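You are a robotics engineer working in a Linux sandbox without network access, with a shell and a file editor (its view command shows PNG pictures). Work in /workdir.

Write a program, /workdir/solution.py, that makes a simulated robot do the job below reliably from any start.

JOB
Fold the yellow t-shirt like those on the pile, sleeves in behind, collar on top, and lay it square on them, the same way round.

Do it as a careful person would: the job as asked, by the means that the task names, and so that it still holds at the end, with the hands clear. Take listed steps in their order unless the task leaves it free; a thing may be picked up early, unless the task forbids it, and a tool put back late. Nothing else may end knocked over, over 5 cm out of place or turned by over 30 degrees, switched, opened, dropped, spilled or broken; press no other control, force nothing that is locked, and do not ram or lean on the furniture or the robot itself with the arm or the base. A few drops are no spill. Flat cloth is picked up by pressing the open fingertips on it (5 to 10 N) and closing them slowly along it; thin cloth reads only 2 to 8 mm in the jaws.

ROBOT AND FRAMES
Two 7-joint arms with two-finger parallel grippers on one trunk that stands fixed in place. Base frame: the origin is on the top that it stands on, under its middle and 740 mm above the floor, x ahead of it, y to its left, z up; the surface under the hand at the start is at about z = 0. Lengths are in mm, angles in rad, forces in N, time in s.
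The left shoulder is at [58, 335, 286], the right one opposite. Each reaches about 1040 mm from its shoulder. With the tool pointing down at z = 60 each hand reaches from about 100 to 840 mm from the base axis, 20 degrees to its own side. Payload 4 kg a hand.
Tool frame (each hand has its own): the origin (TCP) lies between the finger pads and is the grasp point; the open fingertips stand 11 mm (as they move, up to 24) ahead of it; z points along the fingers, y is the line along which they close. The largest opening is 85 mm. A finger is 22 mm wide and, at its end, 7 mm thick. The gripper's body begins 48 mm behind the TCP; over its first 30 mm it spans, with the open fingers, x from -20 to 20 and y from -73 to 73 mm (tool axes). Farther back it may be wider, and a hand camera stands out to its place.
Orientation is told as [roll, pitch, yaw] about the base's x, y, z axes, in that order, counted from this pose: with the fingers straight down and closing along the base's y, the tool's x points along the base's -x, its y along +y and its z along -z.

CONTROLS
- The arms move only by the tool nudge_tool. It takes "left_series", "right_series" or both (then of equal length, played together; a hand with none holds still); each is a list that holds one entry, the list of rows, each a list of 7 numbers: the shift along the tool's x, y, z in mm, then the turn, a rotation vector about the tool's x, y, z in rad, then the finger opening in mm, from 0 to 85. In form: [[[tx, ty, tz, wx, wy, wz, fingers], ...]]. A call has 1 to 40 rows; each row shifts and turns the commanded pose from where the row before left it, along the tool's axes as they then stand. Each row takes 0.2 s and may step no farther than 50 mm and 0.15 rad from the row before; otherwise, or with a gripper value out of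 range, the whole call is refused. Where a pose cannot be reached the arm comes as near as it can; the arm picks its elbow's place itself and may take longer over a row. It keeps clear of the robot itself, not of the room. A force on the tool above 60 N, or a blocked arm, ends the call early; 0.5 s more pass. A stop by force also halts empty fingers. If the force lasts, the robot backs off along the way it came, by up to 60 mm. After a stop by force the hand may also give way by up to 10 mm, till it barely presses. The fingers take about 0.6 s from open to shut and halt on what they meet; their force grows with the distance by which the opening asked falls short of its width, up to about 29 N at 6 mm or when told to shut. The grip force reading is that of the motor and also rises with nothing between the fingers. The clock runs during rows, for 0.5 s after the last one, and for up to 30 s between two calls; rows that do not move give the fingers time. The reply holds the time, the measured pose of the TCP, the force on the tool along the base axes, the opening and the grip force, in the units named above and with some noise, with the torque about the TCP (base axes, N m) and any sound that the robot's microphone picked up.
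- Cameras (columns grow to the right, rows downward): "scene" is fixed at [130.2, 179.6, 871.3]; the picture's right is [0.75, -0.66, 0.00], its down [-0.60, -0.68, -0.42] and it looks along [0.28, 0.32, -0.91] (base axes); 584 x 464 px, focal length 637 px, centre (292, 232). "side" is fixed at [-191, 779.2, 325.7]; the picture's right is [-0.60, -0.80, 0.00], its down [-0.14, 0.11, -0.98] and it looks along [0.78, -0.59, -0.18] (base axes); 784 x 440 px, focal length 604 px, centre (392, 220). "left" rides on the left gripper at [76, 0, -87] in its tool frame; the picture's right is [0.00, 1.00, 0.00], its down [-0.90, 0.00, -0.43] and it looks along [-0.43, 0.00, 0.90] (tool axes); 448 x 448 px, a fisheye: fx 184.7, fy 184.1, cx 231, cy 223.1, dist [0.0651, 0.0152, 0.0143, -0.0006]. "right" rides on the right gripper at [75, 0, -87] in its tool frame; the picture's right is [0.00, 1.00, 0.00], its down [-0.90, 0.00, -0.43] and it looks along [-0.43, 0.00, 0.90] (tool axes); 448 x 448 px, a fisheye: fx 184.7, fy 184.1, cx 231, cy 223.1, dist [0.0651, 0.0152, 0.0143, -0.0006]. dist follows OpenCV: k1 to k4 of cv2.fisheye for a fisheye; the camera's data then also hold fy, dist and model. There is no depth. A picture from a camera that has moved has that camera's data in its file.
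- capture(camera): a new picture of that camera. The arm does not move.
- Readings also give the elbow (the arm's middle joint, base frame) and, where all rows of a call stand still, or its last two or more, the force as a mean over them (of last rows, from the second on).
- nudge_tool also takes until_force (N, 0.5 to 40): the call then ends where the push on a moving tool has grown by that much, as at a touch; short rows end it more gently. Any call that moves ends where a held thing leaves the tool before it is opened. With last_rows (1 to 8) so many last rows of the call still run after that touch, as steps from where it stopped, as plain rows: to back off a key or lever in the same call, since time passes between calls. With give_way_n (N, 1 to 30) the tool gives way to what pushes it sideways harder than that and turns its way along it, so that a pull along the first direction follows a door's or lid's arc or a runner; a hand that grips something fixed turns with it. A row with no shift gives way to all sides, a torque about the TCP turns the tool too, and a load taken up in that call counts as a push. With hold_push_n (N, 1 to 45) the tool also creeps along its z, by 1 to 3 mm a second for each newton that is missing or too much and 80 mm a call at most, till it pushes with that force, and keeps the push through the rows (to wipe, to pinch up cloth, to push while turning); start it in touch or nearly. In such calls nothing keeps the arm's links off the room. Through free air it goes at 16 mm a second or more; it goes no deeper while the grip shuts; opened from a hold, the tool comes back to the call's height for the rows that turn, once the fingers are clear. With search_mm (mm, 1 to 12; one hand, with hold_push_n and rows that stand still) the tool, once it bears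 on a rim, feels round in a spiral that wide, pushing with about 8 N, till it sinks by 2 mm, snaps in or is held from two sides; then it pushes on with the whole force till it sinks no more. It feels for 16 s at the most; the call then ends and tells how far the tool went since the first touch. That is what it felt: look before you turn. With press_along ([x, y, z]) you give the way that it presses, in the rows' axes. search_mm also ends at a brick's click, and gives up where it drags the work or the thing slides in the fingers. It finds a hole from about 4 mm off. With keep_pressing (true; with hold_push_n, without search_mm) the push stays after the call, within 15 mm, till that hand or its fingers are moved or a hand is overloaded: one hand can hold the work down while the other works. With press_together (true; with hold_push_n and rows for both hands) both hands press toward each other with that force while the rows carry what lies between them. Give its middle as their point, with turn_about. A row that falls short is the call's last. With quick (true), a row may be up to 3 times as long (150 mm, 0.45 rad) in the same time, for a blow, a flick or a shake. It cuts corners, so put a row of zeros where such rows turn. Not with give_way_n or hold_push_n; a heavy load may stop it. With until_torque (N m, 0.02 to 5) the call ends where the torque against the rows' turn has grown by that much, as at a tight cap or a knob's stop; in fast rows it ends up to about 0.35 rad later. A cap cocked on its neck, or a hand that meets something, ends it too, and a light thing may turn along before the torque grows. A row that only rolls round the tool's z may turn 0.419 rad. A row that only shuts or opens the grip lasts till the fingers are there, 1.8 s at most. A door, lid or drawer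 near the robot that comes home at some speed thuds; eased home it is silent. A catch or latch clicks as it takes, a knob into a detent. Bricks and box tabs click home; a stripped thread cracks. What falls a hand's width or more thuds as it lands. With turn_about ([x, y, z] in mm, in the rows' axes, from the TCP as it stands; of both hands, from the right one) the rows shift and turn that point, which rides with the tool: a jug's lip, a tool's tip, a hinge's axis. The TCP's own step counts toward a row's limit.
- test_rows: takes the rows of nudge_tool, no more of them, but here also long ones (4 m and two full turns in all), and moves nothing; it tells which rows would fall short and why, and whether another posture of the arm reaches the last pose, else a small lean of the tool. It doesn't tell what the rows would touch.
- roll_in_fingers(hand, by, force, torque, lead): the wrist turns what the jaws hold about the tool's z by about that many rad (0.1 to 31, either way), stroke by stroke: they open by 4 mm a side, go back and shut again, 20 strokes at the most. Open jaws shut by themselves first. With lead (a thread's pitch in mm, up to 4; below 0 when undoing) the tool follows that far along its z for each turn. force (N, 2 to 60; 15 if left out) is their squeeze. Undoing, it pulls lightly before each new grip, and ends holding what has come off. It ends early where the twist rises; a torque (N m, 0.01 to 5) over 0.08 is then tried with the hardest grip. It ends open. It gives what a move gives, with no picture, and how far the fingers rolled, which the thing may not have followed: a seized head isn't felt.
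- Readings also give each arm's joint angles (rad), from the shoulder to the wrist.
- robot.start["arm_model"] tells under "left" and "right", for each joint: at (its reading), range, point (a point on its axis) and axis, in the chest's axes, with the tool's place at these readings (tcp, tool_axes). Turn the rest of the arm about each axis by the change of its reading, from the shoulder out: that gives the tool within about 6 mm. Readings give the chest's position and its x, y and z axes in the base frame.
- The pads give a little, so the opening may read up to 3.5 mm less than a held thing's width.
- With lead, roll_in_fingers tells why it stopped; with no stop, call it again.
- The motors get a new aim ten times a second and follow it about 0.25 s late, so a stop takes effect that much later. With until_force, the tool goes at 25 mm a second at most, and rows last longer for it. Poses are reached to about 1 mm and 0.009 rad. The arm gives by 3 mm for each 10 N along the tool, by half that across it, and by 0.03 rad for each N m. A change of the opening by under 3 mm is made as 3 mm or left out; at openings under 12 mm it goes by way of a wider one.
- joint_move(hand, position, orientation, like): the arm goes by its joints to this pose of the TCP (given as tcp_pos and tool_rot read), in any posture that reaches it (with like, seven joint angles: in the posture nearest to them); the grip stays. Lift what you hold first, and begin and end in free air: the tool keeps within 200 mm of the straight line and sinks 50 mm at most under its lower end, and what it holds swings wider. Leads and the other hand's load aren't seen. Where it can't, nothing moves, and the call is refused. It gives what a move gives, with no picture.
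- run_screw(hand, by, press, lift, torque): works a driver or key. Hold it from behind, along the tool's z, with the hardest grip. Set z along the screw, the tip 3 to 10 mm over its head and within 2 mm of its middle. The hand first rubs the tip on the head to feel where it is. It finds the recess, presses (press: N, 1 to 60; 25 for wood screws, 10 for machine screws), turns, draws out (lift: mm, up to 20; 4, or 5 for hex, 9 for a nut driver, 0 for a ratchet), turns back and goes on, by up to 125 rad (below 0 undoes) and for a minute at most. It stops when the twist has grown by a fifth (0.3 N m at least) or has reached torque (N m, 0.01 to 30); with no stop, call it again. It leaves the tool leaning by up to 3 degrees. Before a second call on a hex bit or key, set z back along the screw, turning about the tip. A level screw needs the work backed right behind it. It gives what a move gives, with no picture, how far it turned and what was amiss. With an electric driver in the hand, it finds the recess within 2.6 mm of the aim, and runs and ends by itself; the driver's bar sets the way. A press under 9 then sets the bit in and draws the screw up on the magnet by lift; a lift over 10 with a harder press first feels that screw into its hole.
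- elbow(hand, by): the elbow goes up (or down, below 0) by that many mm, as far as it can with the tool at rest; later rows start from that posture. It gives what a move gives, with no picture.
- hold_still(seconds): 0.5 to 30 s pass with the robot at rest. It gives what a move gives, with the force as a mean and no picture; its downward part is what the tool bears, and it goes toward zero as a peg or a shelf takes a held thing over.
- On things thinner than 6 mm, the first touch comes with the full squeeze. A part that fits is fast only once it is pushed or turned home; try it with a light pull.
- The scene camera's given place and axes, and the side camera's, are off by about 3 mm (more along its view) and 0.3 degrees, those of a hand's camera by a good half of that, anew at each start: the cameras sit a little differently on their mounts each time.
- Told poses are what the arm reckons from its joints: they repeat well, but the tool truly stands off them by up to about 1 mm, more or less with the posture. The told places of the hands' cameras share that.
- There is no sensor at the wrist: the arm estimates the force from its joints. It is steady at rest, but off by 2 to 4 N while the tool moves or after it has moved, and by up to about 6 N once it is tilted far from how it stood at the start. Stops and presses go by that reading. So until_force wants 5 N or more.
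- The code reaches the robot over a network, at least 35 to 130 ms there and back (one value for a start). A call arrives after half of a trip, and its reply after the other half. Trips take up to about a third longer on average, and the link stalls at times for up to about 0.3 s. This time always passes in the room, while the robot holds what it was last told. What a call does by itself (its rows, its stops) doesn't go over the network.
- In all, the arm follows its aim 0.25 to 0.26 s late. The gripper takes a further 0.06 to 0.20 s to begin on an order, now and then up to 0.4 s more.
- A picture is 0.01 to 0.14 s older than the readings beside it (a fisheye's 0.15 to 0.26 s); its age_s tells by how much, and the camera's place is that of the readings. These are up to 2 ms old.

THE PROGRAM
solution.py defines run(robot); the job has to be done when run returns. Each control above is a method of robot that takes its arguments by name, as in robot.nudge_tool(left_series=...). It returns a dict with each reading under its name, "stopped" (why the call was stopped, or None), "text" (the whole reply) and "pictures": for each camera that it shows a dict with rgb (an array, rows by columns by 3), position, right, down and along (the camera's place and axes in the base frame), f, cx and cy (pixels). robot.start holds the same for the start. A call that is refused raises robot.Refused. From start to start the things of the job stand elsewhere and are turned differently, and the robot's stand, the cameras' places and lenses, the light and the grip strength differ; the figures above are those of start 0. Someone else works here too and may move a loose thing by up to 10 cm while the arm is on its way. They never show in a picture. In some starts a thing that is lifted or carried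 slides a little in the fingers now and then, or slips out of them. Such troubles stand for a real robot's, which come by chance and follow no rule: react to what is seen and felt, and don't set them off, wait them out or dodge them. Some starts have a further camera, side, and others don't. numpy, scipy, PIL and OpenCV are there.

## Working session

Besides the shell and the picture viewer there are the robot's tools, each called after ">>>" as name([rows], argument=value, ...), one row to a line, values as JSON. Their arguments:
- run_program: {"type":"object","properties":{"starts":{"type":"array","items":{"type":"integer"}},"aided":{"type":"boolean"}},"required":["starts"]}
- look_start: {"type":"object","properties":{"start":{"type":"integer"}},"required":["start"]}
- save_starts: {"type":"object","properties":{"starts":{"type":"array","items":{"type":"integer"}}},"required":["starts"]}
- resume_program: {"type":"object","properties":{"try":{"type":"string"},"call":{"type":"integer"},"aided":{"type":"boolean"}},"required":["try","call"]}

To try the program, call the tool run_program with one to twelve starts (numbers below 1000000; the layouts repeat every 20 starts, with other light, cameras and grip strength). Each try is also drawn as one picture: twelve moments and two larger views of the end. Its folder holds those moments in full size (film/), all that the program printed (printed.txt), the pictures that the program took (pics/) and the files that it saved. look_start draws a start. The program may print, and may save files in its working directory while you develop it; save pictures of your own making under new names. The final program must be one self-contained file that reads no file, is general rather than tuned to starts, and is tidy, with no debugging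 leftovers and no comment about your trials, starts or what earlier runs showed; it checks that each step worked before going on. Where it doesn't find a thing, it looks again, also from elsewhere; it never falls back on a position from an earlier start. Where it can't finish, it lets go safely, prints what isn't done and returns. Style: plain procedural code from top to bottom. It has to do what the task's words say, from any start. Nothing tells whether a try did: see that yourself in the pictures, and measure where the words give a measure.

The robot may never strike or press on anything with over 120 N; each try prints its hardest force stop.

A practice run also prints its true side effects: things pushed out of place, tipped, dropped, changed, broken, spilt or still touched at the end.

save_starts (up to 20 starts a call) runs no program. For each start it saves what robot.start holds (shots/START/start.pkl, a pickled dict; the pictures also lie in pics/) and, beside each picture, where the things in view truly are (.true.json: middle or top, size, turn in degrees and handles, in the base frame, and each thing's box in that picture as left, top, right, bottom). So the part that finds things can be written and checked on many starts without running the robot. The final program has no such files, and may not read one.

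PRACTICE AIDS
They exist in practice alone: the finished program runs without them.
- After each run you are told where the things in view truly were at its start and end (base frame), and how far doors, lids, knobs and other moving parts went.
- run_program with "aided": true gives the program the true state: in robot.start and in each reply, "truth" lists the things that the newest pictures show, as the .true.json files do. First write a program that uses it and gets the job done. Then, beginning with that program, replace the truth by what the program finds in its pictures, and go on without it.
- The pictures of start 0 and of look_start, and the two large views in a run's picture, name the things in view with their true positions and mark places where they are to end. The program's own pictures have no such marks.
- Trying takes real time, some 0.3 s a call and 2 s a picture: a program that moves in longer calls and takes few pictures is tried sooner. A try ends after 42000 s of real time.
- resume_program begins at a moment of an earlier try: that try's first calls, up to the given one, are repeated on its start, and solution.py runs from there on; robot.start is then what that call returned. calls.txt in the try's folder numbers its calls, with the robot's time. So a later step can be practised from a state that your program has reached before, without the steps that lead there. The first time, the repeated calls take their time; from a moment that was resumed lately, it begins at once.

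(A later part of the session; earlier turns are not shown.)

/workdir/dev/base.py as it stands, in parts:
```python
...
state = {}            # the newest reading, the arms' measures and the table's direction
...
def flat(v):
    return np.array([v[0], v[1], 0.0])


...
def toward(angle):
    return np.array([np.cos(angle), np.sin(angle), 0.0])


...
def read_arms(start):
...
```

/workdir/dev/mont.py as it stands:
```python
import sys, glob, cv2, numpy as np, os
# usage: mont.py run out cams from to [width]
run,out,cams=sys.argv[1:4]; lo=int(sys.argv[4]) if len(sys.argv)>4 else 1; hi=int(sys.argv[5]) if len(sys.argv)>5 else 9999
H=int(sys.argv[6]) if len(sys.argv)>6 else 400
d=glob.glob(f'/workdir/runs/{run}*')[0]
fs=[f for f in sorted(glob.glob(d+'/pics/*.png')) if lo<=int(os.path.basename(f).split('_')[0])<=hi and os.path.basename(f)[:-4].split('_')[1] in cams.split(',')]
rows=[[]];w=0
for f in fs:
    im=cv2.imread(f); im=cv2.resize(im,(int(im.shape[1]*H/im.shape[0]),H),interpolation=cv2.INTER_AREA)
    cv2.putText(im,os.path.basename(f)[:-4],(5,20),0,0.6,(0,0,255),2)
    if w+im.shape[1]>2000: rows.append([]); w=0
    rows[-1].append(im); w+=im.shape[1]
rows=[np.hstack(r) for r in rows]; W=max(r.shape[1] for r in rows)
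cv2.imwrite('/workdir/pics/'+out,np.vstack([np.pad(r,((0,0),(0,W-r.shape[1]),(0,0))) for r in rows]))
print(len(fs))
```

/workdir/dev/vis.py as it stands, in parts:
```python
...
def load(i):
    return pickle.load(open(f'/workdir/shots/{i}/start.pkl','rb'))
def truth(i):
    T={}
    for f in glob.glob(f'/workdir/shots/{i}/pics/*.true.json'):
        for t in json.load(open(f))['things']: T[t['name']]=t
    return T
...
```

View /workdir/pics/l.png

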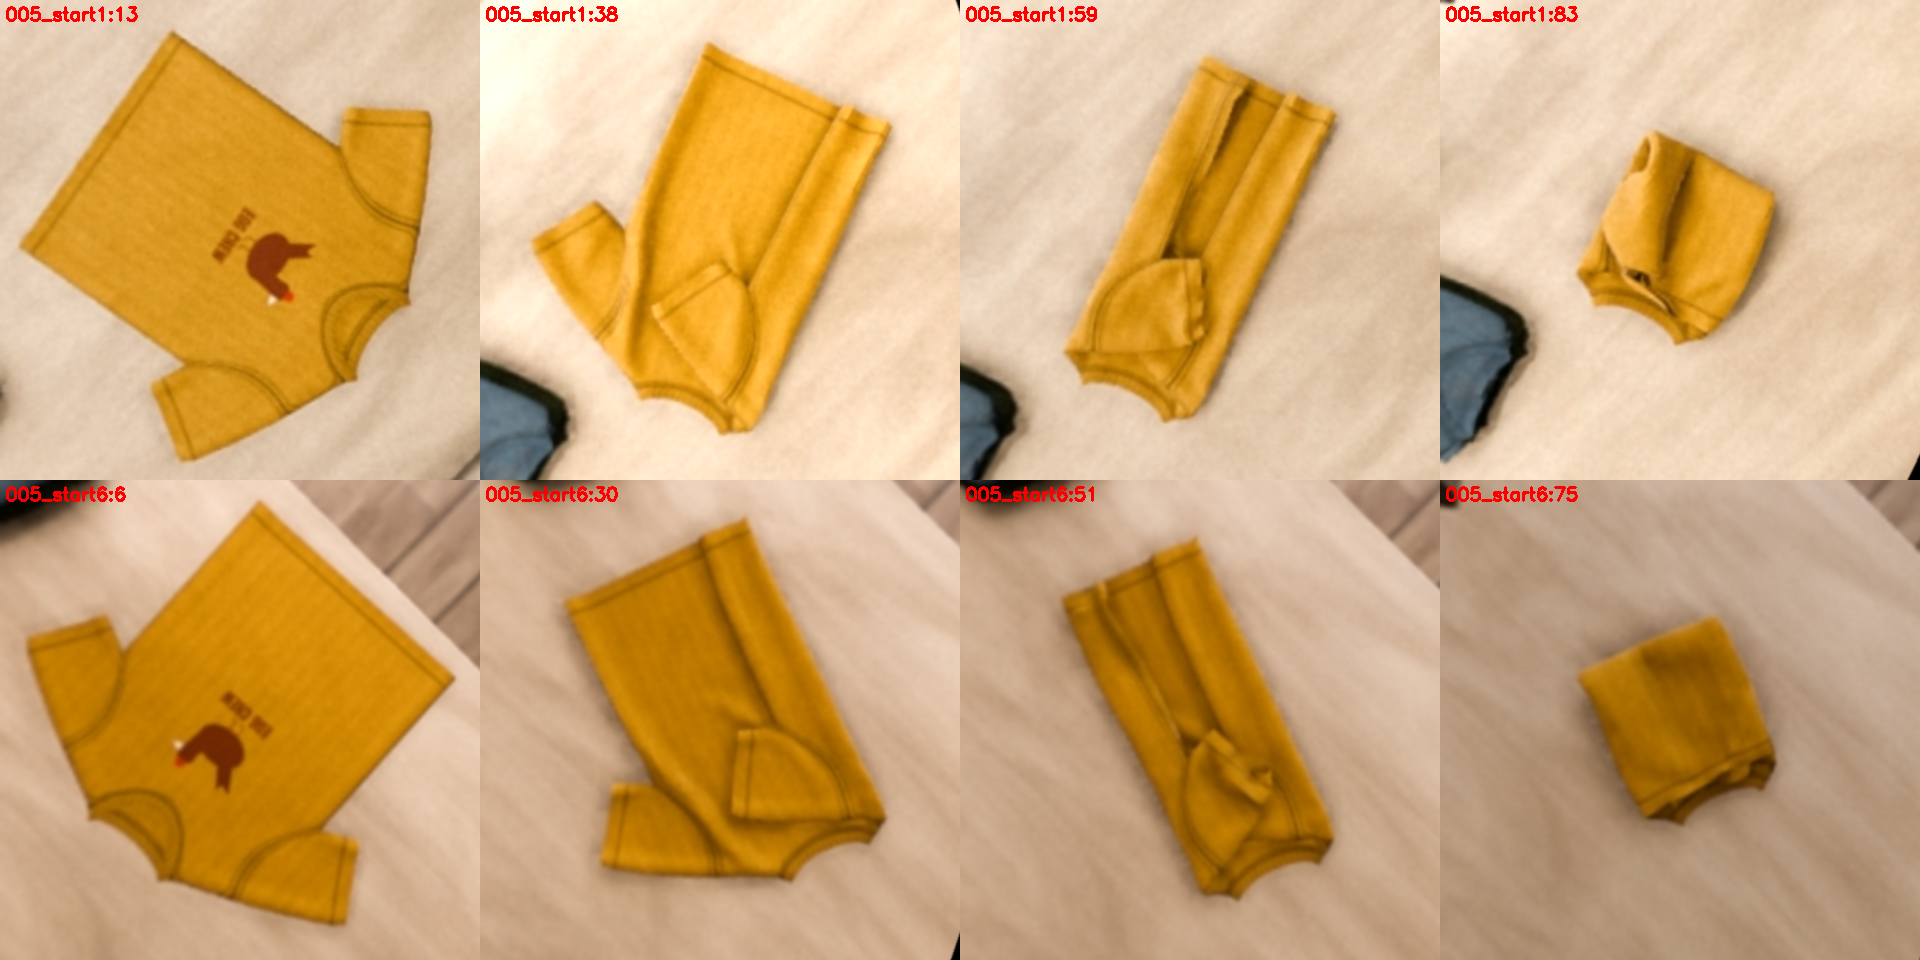

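View /workdir/pics/m.png

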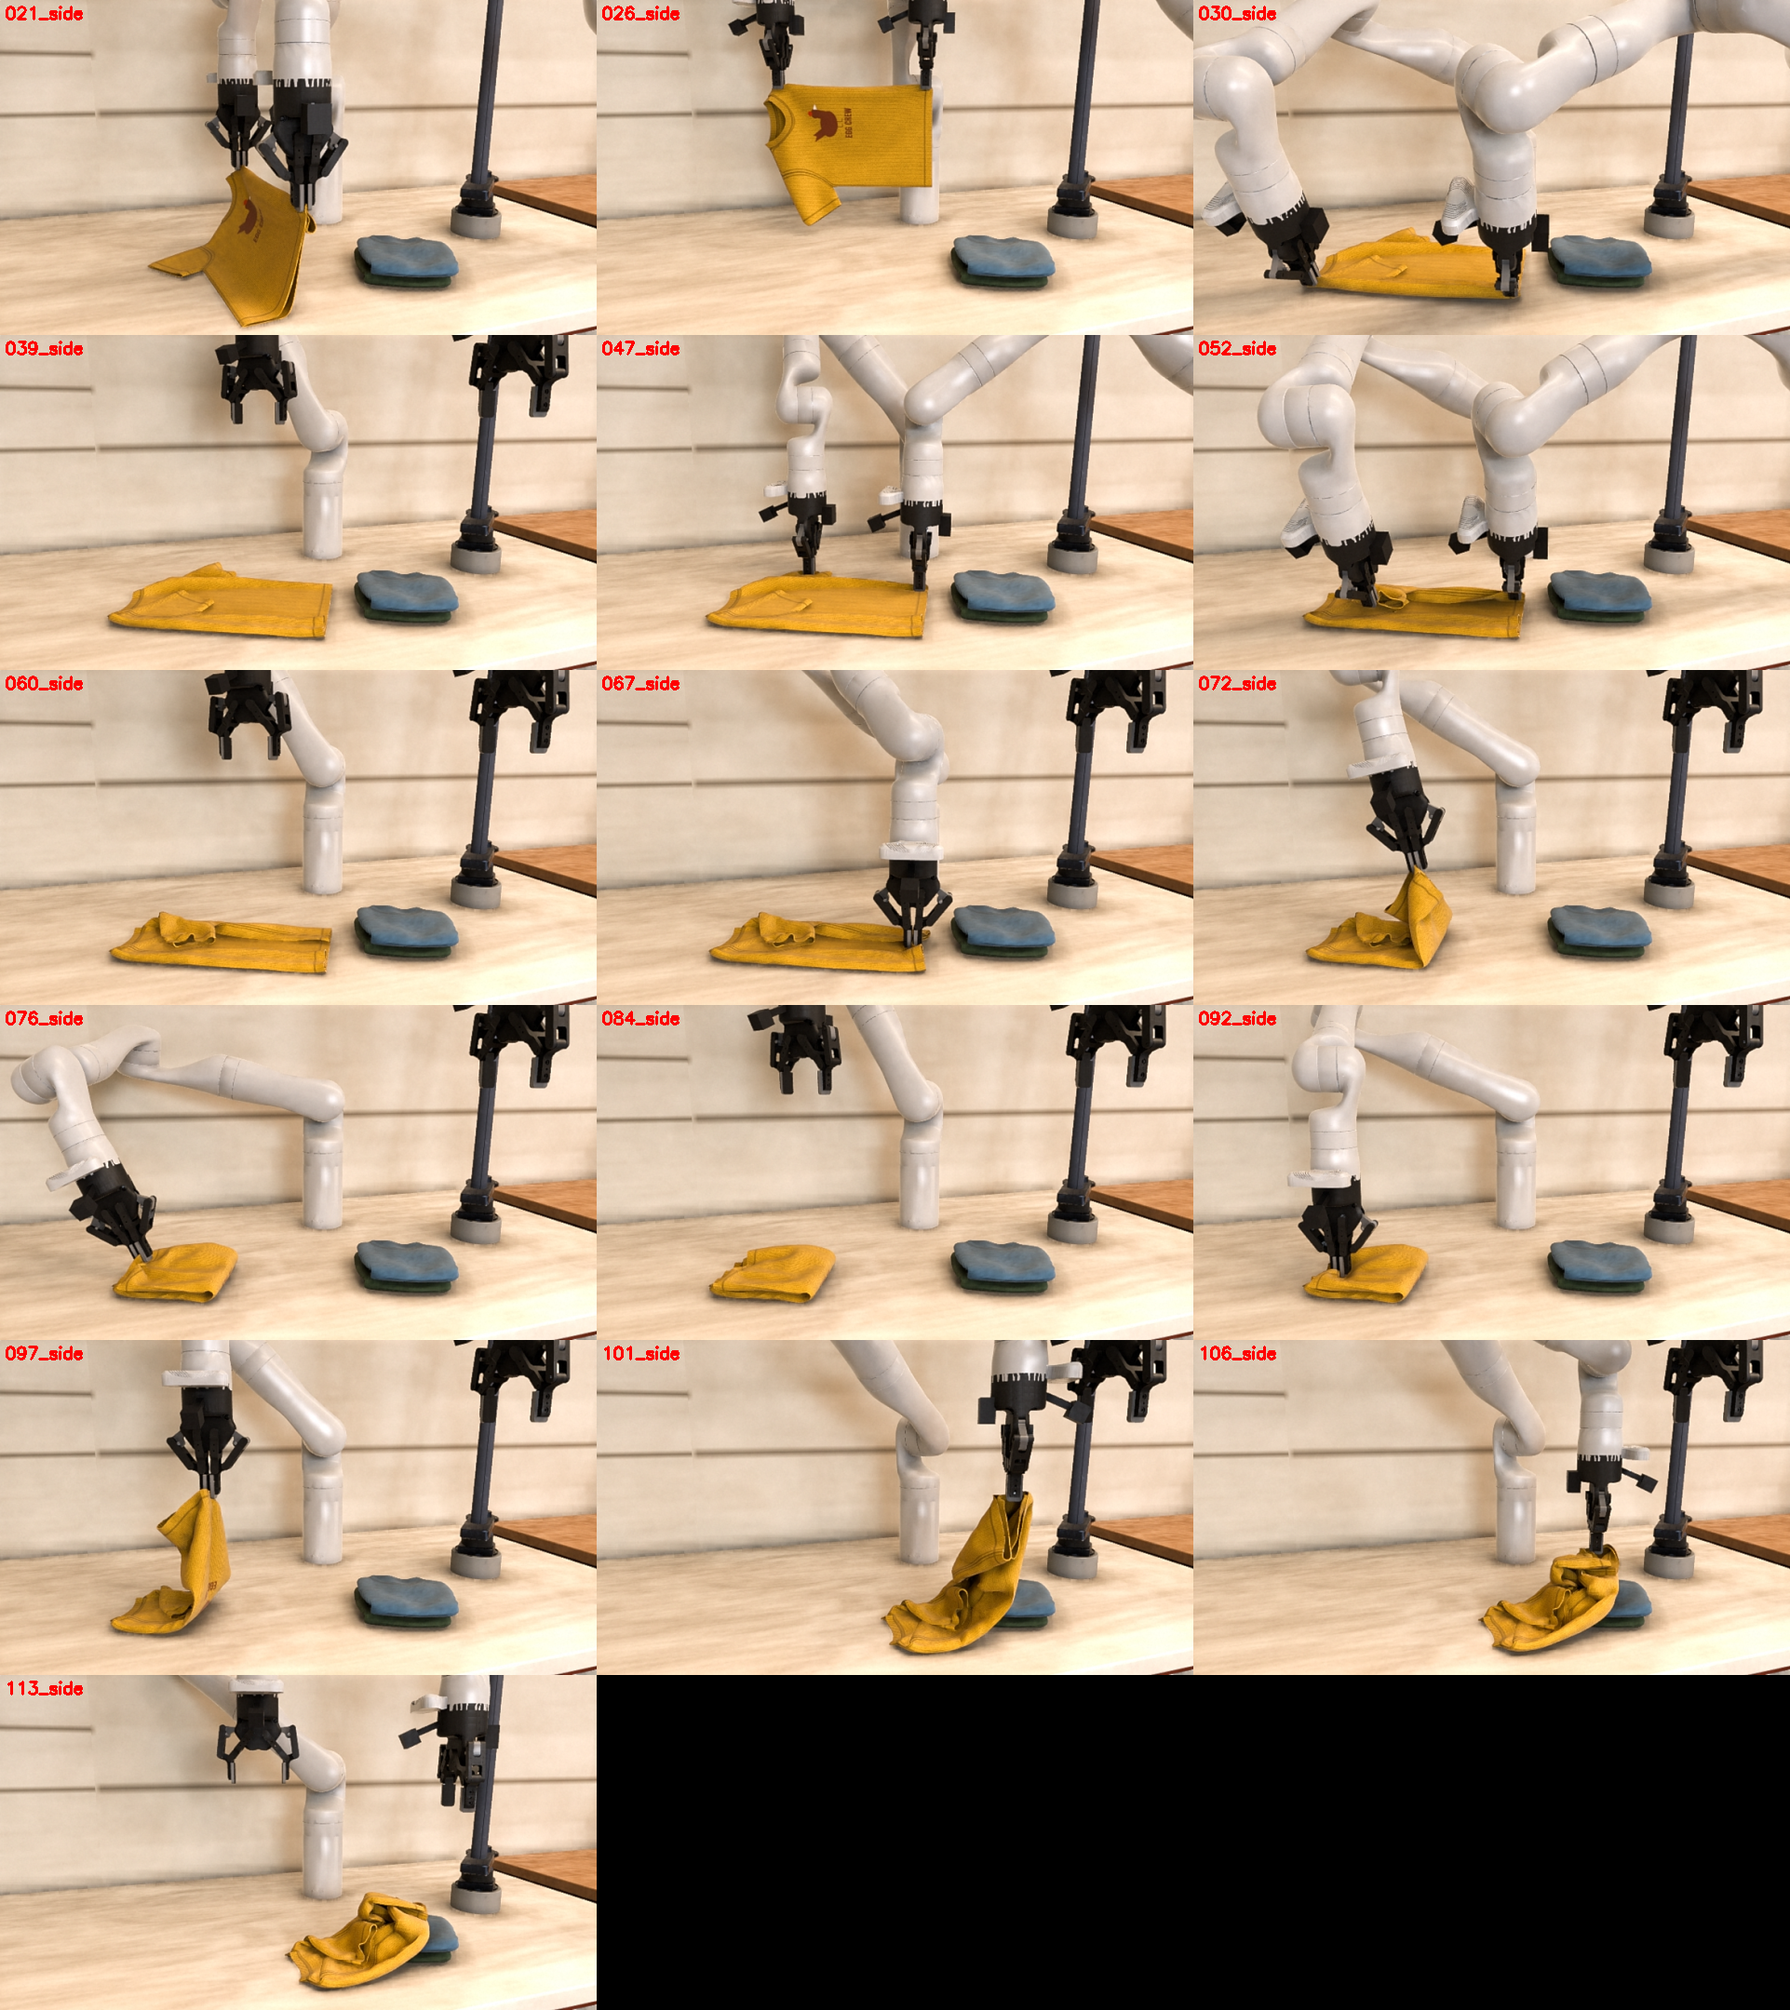

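```bash
cd /workdir; python3 dev/mont.py 005_start0 m0.png side,left 50 88 330; python3 dev/mont.py 005_start1 m1.png side,left 48 85 330; ls -la --time-style=full-iso runs/005*/film.png runs/005*/calls.txt; cat dev/vis.py | head -60; python3 - <<'E'
import sys; sys.path.insert(0,'/workdir/dev')
import numpy as np, json, glob
for i in range(20):
    t=json.load(open(glob.glob(f'/workdir/shots/{i}/pics/*scene.true.json')[0]))
    print(i, str(t)[:50] if i else t)
    break
E
```

```text
16
16
-rw-r--r-- 1 agent agent    1913 1970-01-01 00:00:00.000000000 +0000 runs/005_start0/calls.txt
-rw-r--r-- 1 agent agent 1156699 1970-01-01 00:00:00.000000000 +0000 runs/005_start0/film.png
-rw-r--r-- 1 agent agent    1915 1970-01-01 00:00:00.000000000 +0000 runs/005_start1/calls.txt
-rw-r--r-- 1 agent agent 1226826 1970-01-01 00:00:00.000000000 +0000 runs/005_start1/film.png
-rw-r--r-- 1 agent agent    1906 1970-01-01 00:00:00.000000000 +0000 runs/005_start3/calls.txt
-rw-r--r-- 1 agent agent 1182710 1970-01-01 00:00:00.000000000 +0000 runs/005_start3/film.png
-rw-r--r-- 1 agent agent    1775 1970-01-01 00:00:00.000000000 +0000 runs/005_start6/calls.txt
-rw-r--r-- 1 agent agent 1104416 1970-01-01 00:00:00.000000000 +0000 runs/005_start6/film.png
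import numpy as np, cv2, pickle, json, glob
def project(pic, P):
    P=np.asarray(P,float)
    d=P-np.asarray(pic['position'],float)
    x=d@np.asarray(pic['right'],float); y=d@np.asarray(pic['down'],float); z=d@np.asarray(pic['along'],float)
    if pic.get('model')=='fisheye':
        r=np.hypot(x,y); th=np.arctan2(r,z); k=pic['dist']
        td=th*(1+k[0]*th**2+k[1]*th**4+k[2]*th**6+k[3]*th**8)
        s=td/np.maximum(r,1e-9)
        u=pic['cx']+pic['f']*x*s; v=pic['cy']+pic.get('fy',pic['f'])*y*s
        ok=th<1.3
    else:
        ok=z>1
        zz=np.where(ok,z,1)
        u=pic['cx']+pic['f']*x/zz; v=pic['cy']+pic.get('fy',pic['f'])*y/zz
    return np.where(ok,u,-1e3),np.where(ok,v,-1e3)
def ortho(pic, origin, ex, ey, w, h, mm=1.0, z=0.0):
    """image col along ex, row along ey; origin at centre"""
    a=(np.arange(w)-w/2)*mm; b=(np.arange(h)-h/2)*mm
    A,B=np.meshgrid(a,b)
    P=np.zeros((h,w,3)); P[...,0]=origin[0]+A*ex[0]+B*ey[0]; P[...,1]=origin[1]+A*ex[1]+B*ey[1]; P[...,2]=z
    u,v=project(pic,P)
    return cv2.remap(pic['rgb'],u.astype(np.float32),v.astype(np.float32),cv2.INTER_LINEAR)
def load(i):
    return pickle.load(open(f'/workdir/shots/{i}/start.pkl','rb'))
def truth(i):
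    T={}
    for f in glob.glob(f'/workdir/shots/{i}/pics/*.true.json'):
        for t in json.load(open(f))['things']: T[t['name']]=t
    return T
def loadpic(png):
    p=json.load(open(png[:-4]+'.json'))
    p['rgb']=cv2.imread(png)[:,:,::-1].copy()
    return p
0 {'time_s': 0.0, 'things': [{'name': 'yellow t-shirt', 'centre': [484.0, 409.0, 2.0], 'corners': [[426.0, 627.0, 2.0], [258.0, 417.0, 4.0], [422.0, 191.0, 3.0], [683.0, 517.0, 3.0]], 'top_z': 9.0, 'own_corners': [[426.0, 627.0, 2.0], [258.0, 417.0, 4.0], [422.0, 191.0, 3.0], [683.0, 517.0, 3.0]], 'lies_open': 1.0, 'neck': [610.0, 308.0, 2.0], 'box': [245, 112, 486, 373]}, {'name': 'folded blue t-shirt', 'centre': [147.0, 190.0, 30.0], 'size': [163.0, 178.0, 20.0], 'yaw': -140.0, 'tilt': 0, 'foot_top_z': [20.0, 40.0], 'box': [234, 443, 360, 464]}, {'name': 'folded green t-shirt', 'centre': [152.0, 183.0, 10.0], 'size': [163.0, 178.0, 20.0], 'yaw': -143.0, 'tilt': 0, 'foot_top_z': [-2.0, 22.0], 'box': [248, 440, 365, 464]}]}
```

View /workdir/pics/m0.png

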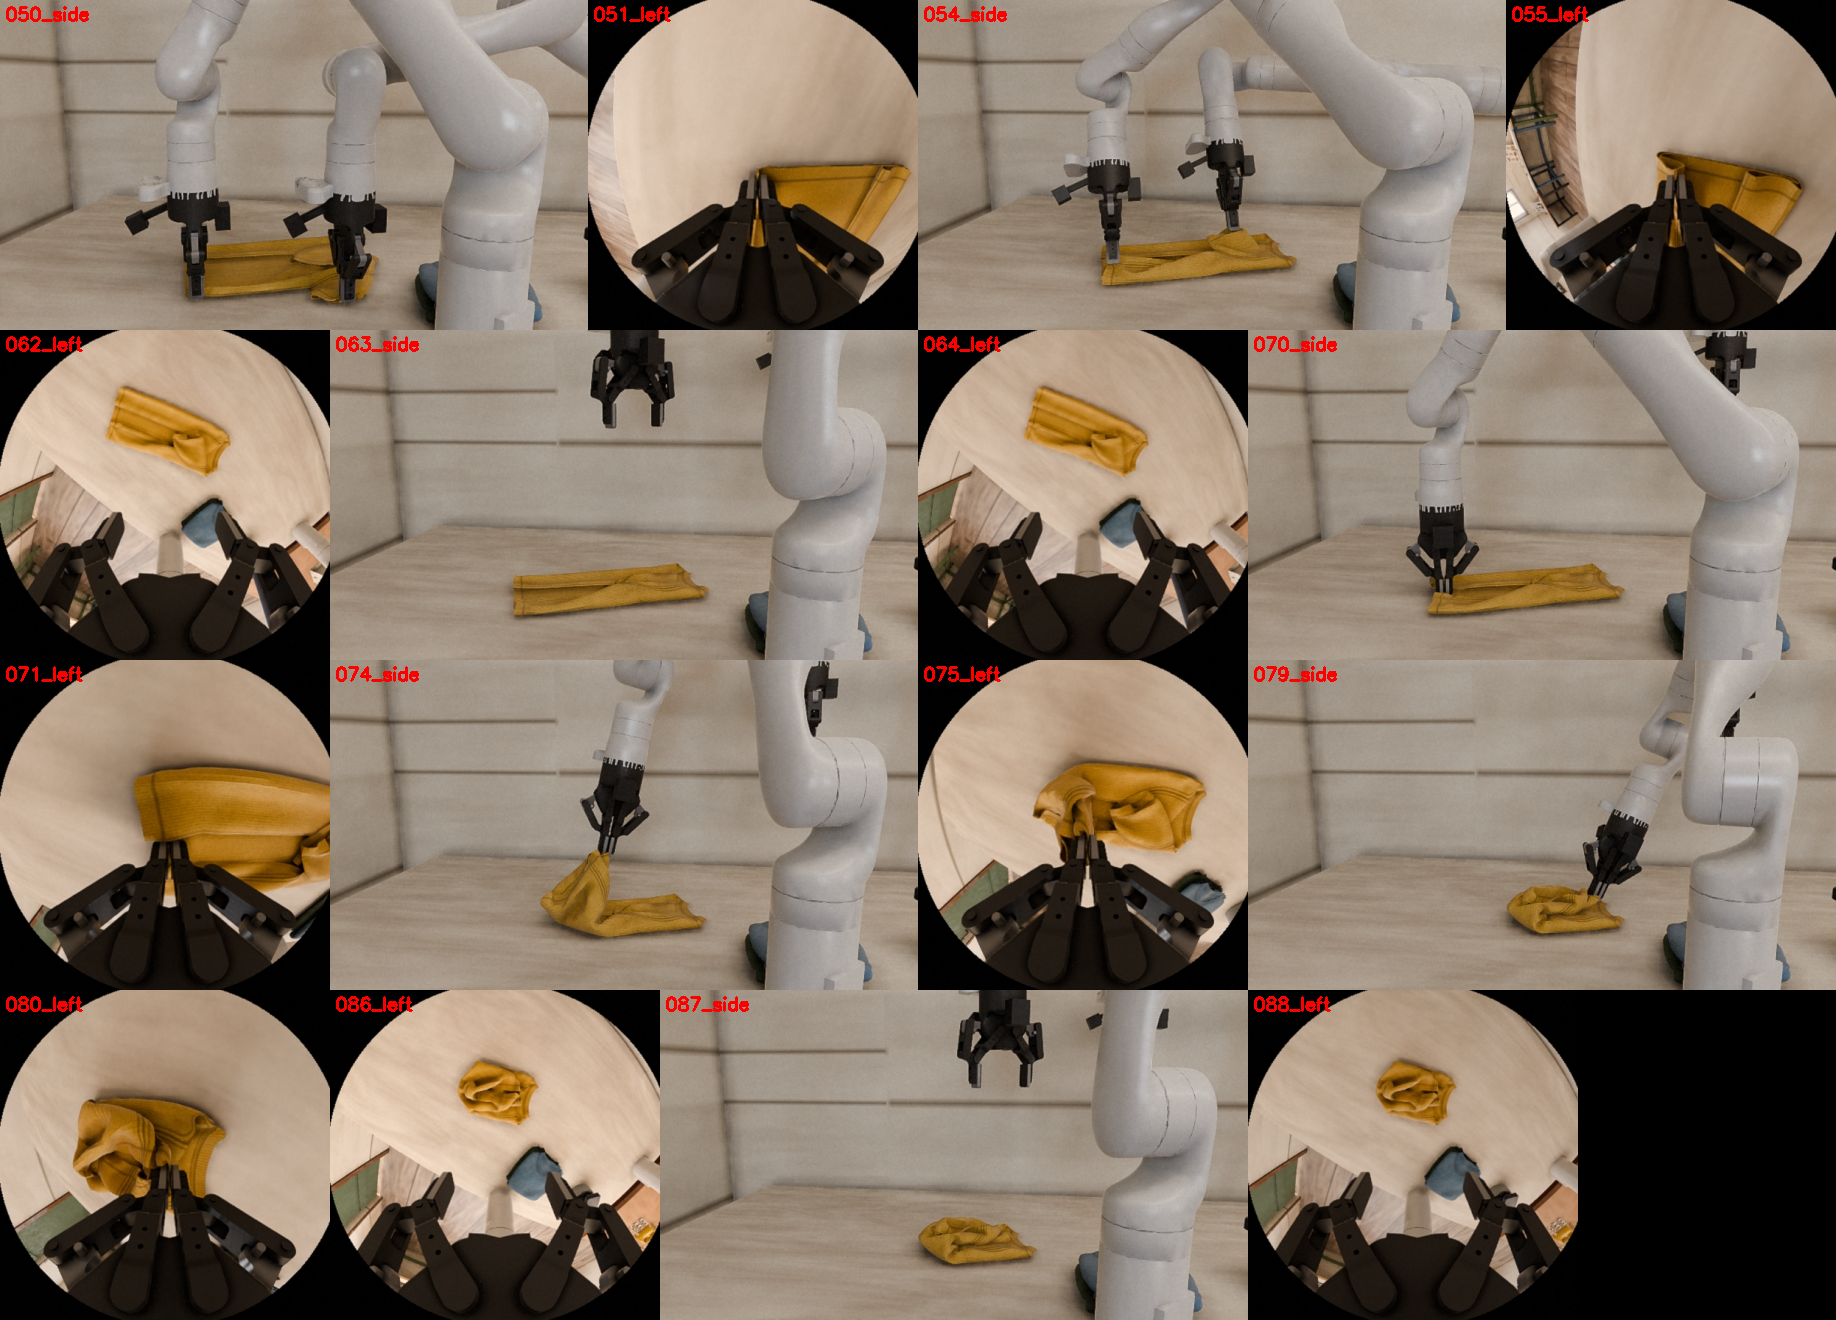

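View /workdir/pics/m1.png

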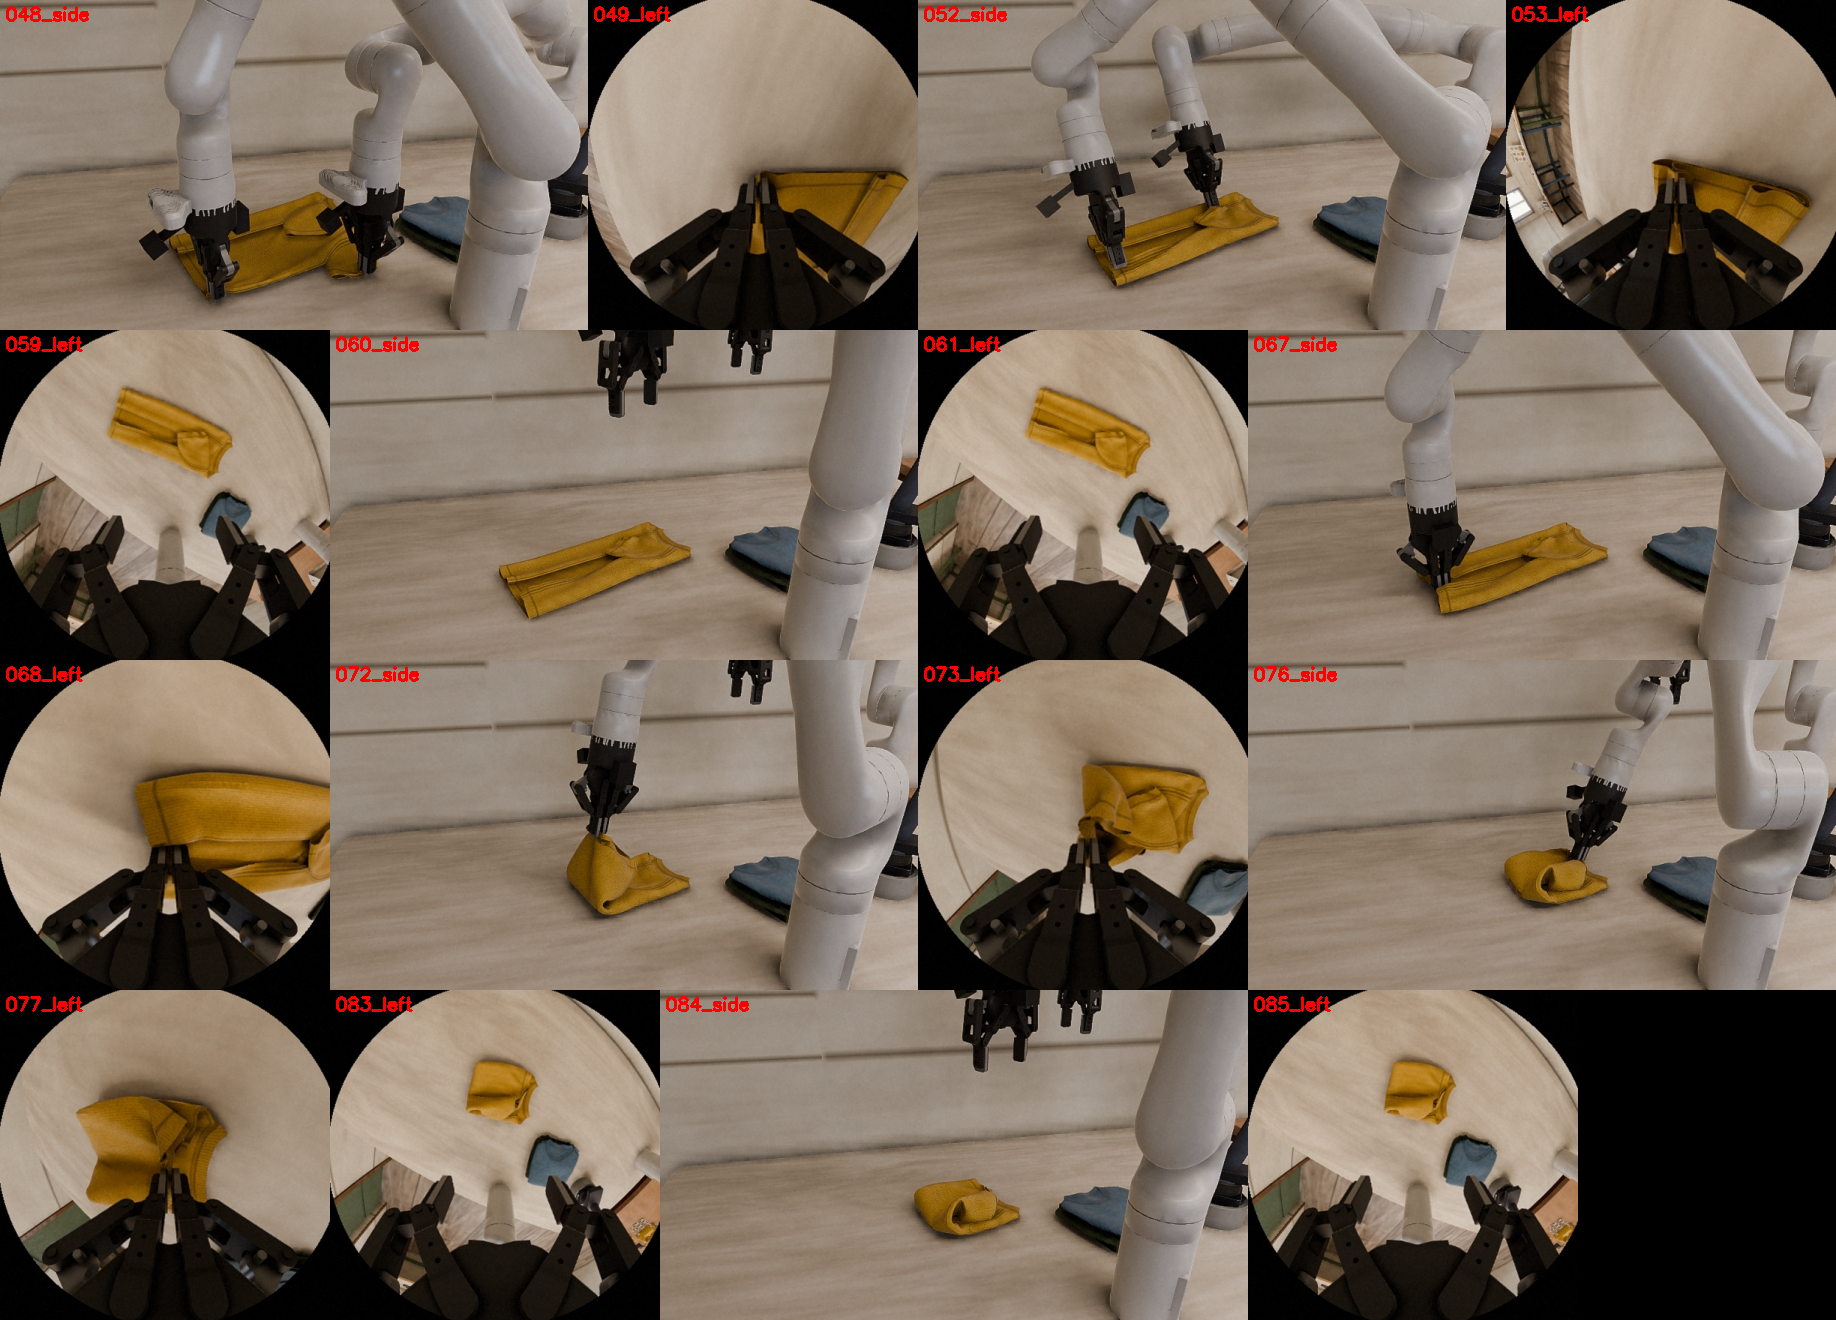

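```bash
cd /workdir; cat > dev/t_pile.py <<'E'
import sys; sys.path.insert(0,'/workdir/dev')
import numpy as np
from vis import load, truth
import matplotlib; matplotlib.use('Agg')
E
python3 -c "import matplotlib" ; cat > dev/t_pile.py <<'E'
import sys; sys.path.insert(0,'/workdir/dev')
import numpy as np, cv2
from vis import load, truth
import base as b
ims=[]
for i in range(20):
    s=load(i); T=truth(i); b.read_arms(s)
    sh=T['yellow t-shirt']; p=T.get('folded blue t-shirt')
    sg=np.sign(sh['centre'][1]); A=np.array([1,sg,0])/2**.5; B=np.array([1,-sg,0])/2**.5
    near,far=('left','right') if sg>0 else ('right','left')
    ab=lambda v:np.array([np.dot(v,A),np.dot(v,B)])
    if p is None: print(i,'no pile'); continue
    c=b.flat(p['centre']); up=b.toward(np.radians(p['yaw']+90)); r=np.cross(up,b.UP)
    nb=b.flat(b.state[near]['shoulder']); fb=b.flat(b.state[far]['shoulder'])
    d=lambda q:'(%3.0f %3.0f %3.0f)'%(np.linalg.norm(q-nb),np.linalg.norm(q-fb),np.linalg.norm(q))
    print(i,'A' if sg>0 else 'B','c',np.round(ab(c)),'dir %4.0f'%np.degrees(np.arctan2(*ab(up)[::-1])),'collar',d(c+89*up),'bottom',d(c-89*up),'sides',d(c+81*r),d(c-81*r),'shirt',np.round(ab(sh['centre'])), 'bases',np.round(ab(nb)),np.round(ab(fb)))
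    im=np.full((330,440,3),255,np.uint8)
    px=lambda v:(int((ab(v)[0]+300)/3),int(330-(ab(v)[1]+450)/3))
    for q in (nb,fb,np.zeros(3)): cv2.circle(im,px(q),15,(90,90,90),-1)
    cv2.circle(im,px(nb),int(227/3),(200,200,200)); cv2.circle(im,px(fb),int(730/3),(200,200,200)); cv2.circle(im,px(fb),int(227/3),(200,200,200))
    cv2.fillPoly(im,[np.array([px(c+x*81*r+y*89*up) for x,y in((1,1),(1,-1),(-1,-1),(-1,1))])],(200,120,40)); cv2.circle(im,px(c+70*up),5,(0,0,0),-1)
    cv2.polylines(im,[np.array([px(np.array(q)) for q in sh['own_corners']])],True,(0,180,220),2); cv2.circle(im,px(np.array(sh['neck'])),4,(0,0,0),-1)
    cv2.putText(im,str(i),(5,20),0,0.7,(0,0,255),2); cv2.rectangle(im,(0,0),(439,329),(0,0,0)); ims.append(im)
while len(ims)%4: ims.append(ims[0]*0)
cv2.imwrite('/workdir/pics/lay.png',np.vstack([np.hstack(ims[i:i+4]) for i in range(0,len(ims),4)]))
E
python3 dev/t_pile.py
```

```text
0 A c [238. -30.] dir   95 collar (253 474 238) bottom ( 78 589 273) sides (194 469 162) (173 591 320) shirt [631.  53.] bases [ 276. -191.] [-191.  276.]
1 A c [201.  18.] dir   71 collar (297 455 252) bottom (163 498 184) sides (280 391 132) (183 548 278) shirt [572. -21.] bases [ 276. -191.] [-191.  276.]
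2 A c [198.  28.] dir   67 collar (304 455 258) bottom (177 484 172) sides (293 381 137) (187 541 273) shirt [569. -49.] bases [ 276. -191.] [-191.  276.]
3 B c [250. 131.] dir -112 collar (247 466 222) bottom (404 478 354) sides (366 383 238) (295 545 340) shirt [644.  56.] bases [ 276. -191.] [-191.  276.]
4 B c [182.  79.] dir  -81 collar (199 480 197) bottom (374 375 237) sides (311 360 122) (283 489 278) shirt [570.  62.] bases [ 276. -191.] [-191.  275.]
5 A c [233.  65.] dir  123 collar (343 400 232) bottom (181 552 282) sides (239 438 167) (301 520 320) shirt [608.  54.] bases [ 276. -191.] [-191.  276.]
6 B c [175. 167.] dir -113 collar (307 382 164) bottom (445 402 326) sides (427 302 223) (327 463 284) shirt [543. 123.] bases [ 276. -191.] [-191.  276.]
7 A c [173.  21.] dir   91 collar (319 398 203) bottom (160 501 187) sides (280 381  94) (215 512 255) shirt [602. -51.] bases [ 276. -191.] [-191.  276.]
8 A c [252.   0.] dir  122 collar (276 443 218) bottom (118 603 308) sides (175 491 188) (238 562 323) shirt [629.  49.] bases [ 276. -191.] [-191.  276.]
9 A c [199.   1.] dir   85 collar (289 439 225) bottom (133 527 210) sides (254 409 118) (185 549 279) shirt [598. -37.] bases [ 276. -191.] [-191.  276.]
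10 A c [168. -16.] dir   97 collar (289 403 173) bottom (130 530 207) sides (250 410  91) (187 522 249) shirt [546.  17.] bases [ 276. -191.] [-191.  276.]
11 B c [ 75. 206.] dir  -96 collar (374 301 135) bottom (522 276 307) sides (494 195 215) (407 355 252) shirt [418. 108.] bases [ 276. -191.] [-191.  276.]
12 A c [203.  52.] dir  121 collar (340 378 203) bottom (168 533 250) sides (246 419 134) (284 498 288) shirt [593. -20.] bases [ 276. -191.] [-191.  276.]
13 B c [136. 217.] dir  -93 collar (350 355 184) bottom (515 333 337) sides (467 252 228) (408 413 304) shirt [517. 129.] bases [ 276. -191.] [-191.  276.]
14 no pile
15 B c [165. 151.] dir  -99 collar (283 403 164) bottom (441 372 299) sides (403 298 185) (331 457 282) shirt [545. 101.] bases [ 276. -191.] [-191.  276.]
16 A c [187.  13.] dir   71 collar (294 444 236) bottom (168 492 173) sides (284 383 117) (178 538 264) shirt [586. -87.] bases [ 276. -191.] [-191.  276.]
17 A c [188.  72.] dir   54 collar (337 451 280) bottom (237 428 136) sides (346 350 171) (216 511 255) shirt [575.   6.] bases [ 276. -191.] [-191.  276.]
18 B c [222. 130.] dir  -68 collar (240 501 260) bottom (413 385 284) sides (318 381 178) (352 501 338) shirt [641. 144.] bases [ 276. -191.] [-191.  276.]
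19 A c [257.  24.] dir   74 collar (301 501 302) bottom (136 542 241) sides (256 436 185) (202 593 335) shirt [621. -10.] bases [ 276. -191.] [-191.  276.]Traceback (most recent call last):
  File "<string>", line 1, in <module>
    import matplotlib
ModuleNotFoundError: No module named 'matplotlib'
```

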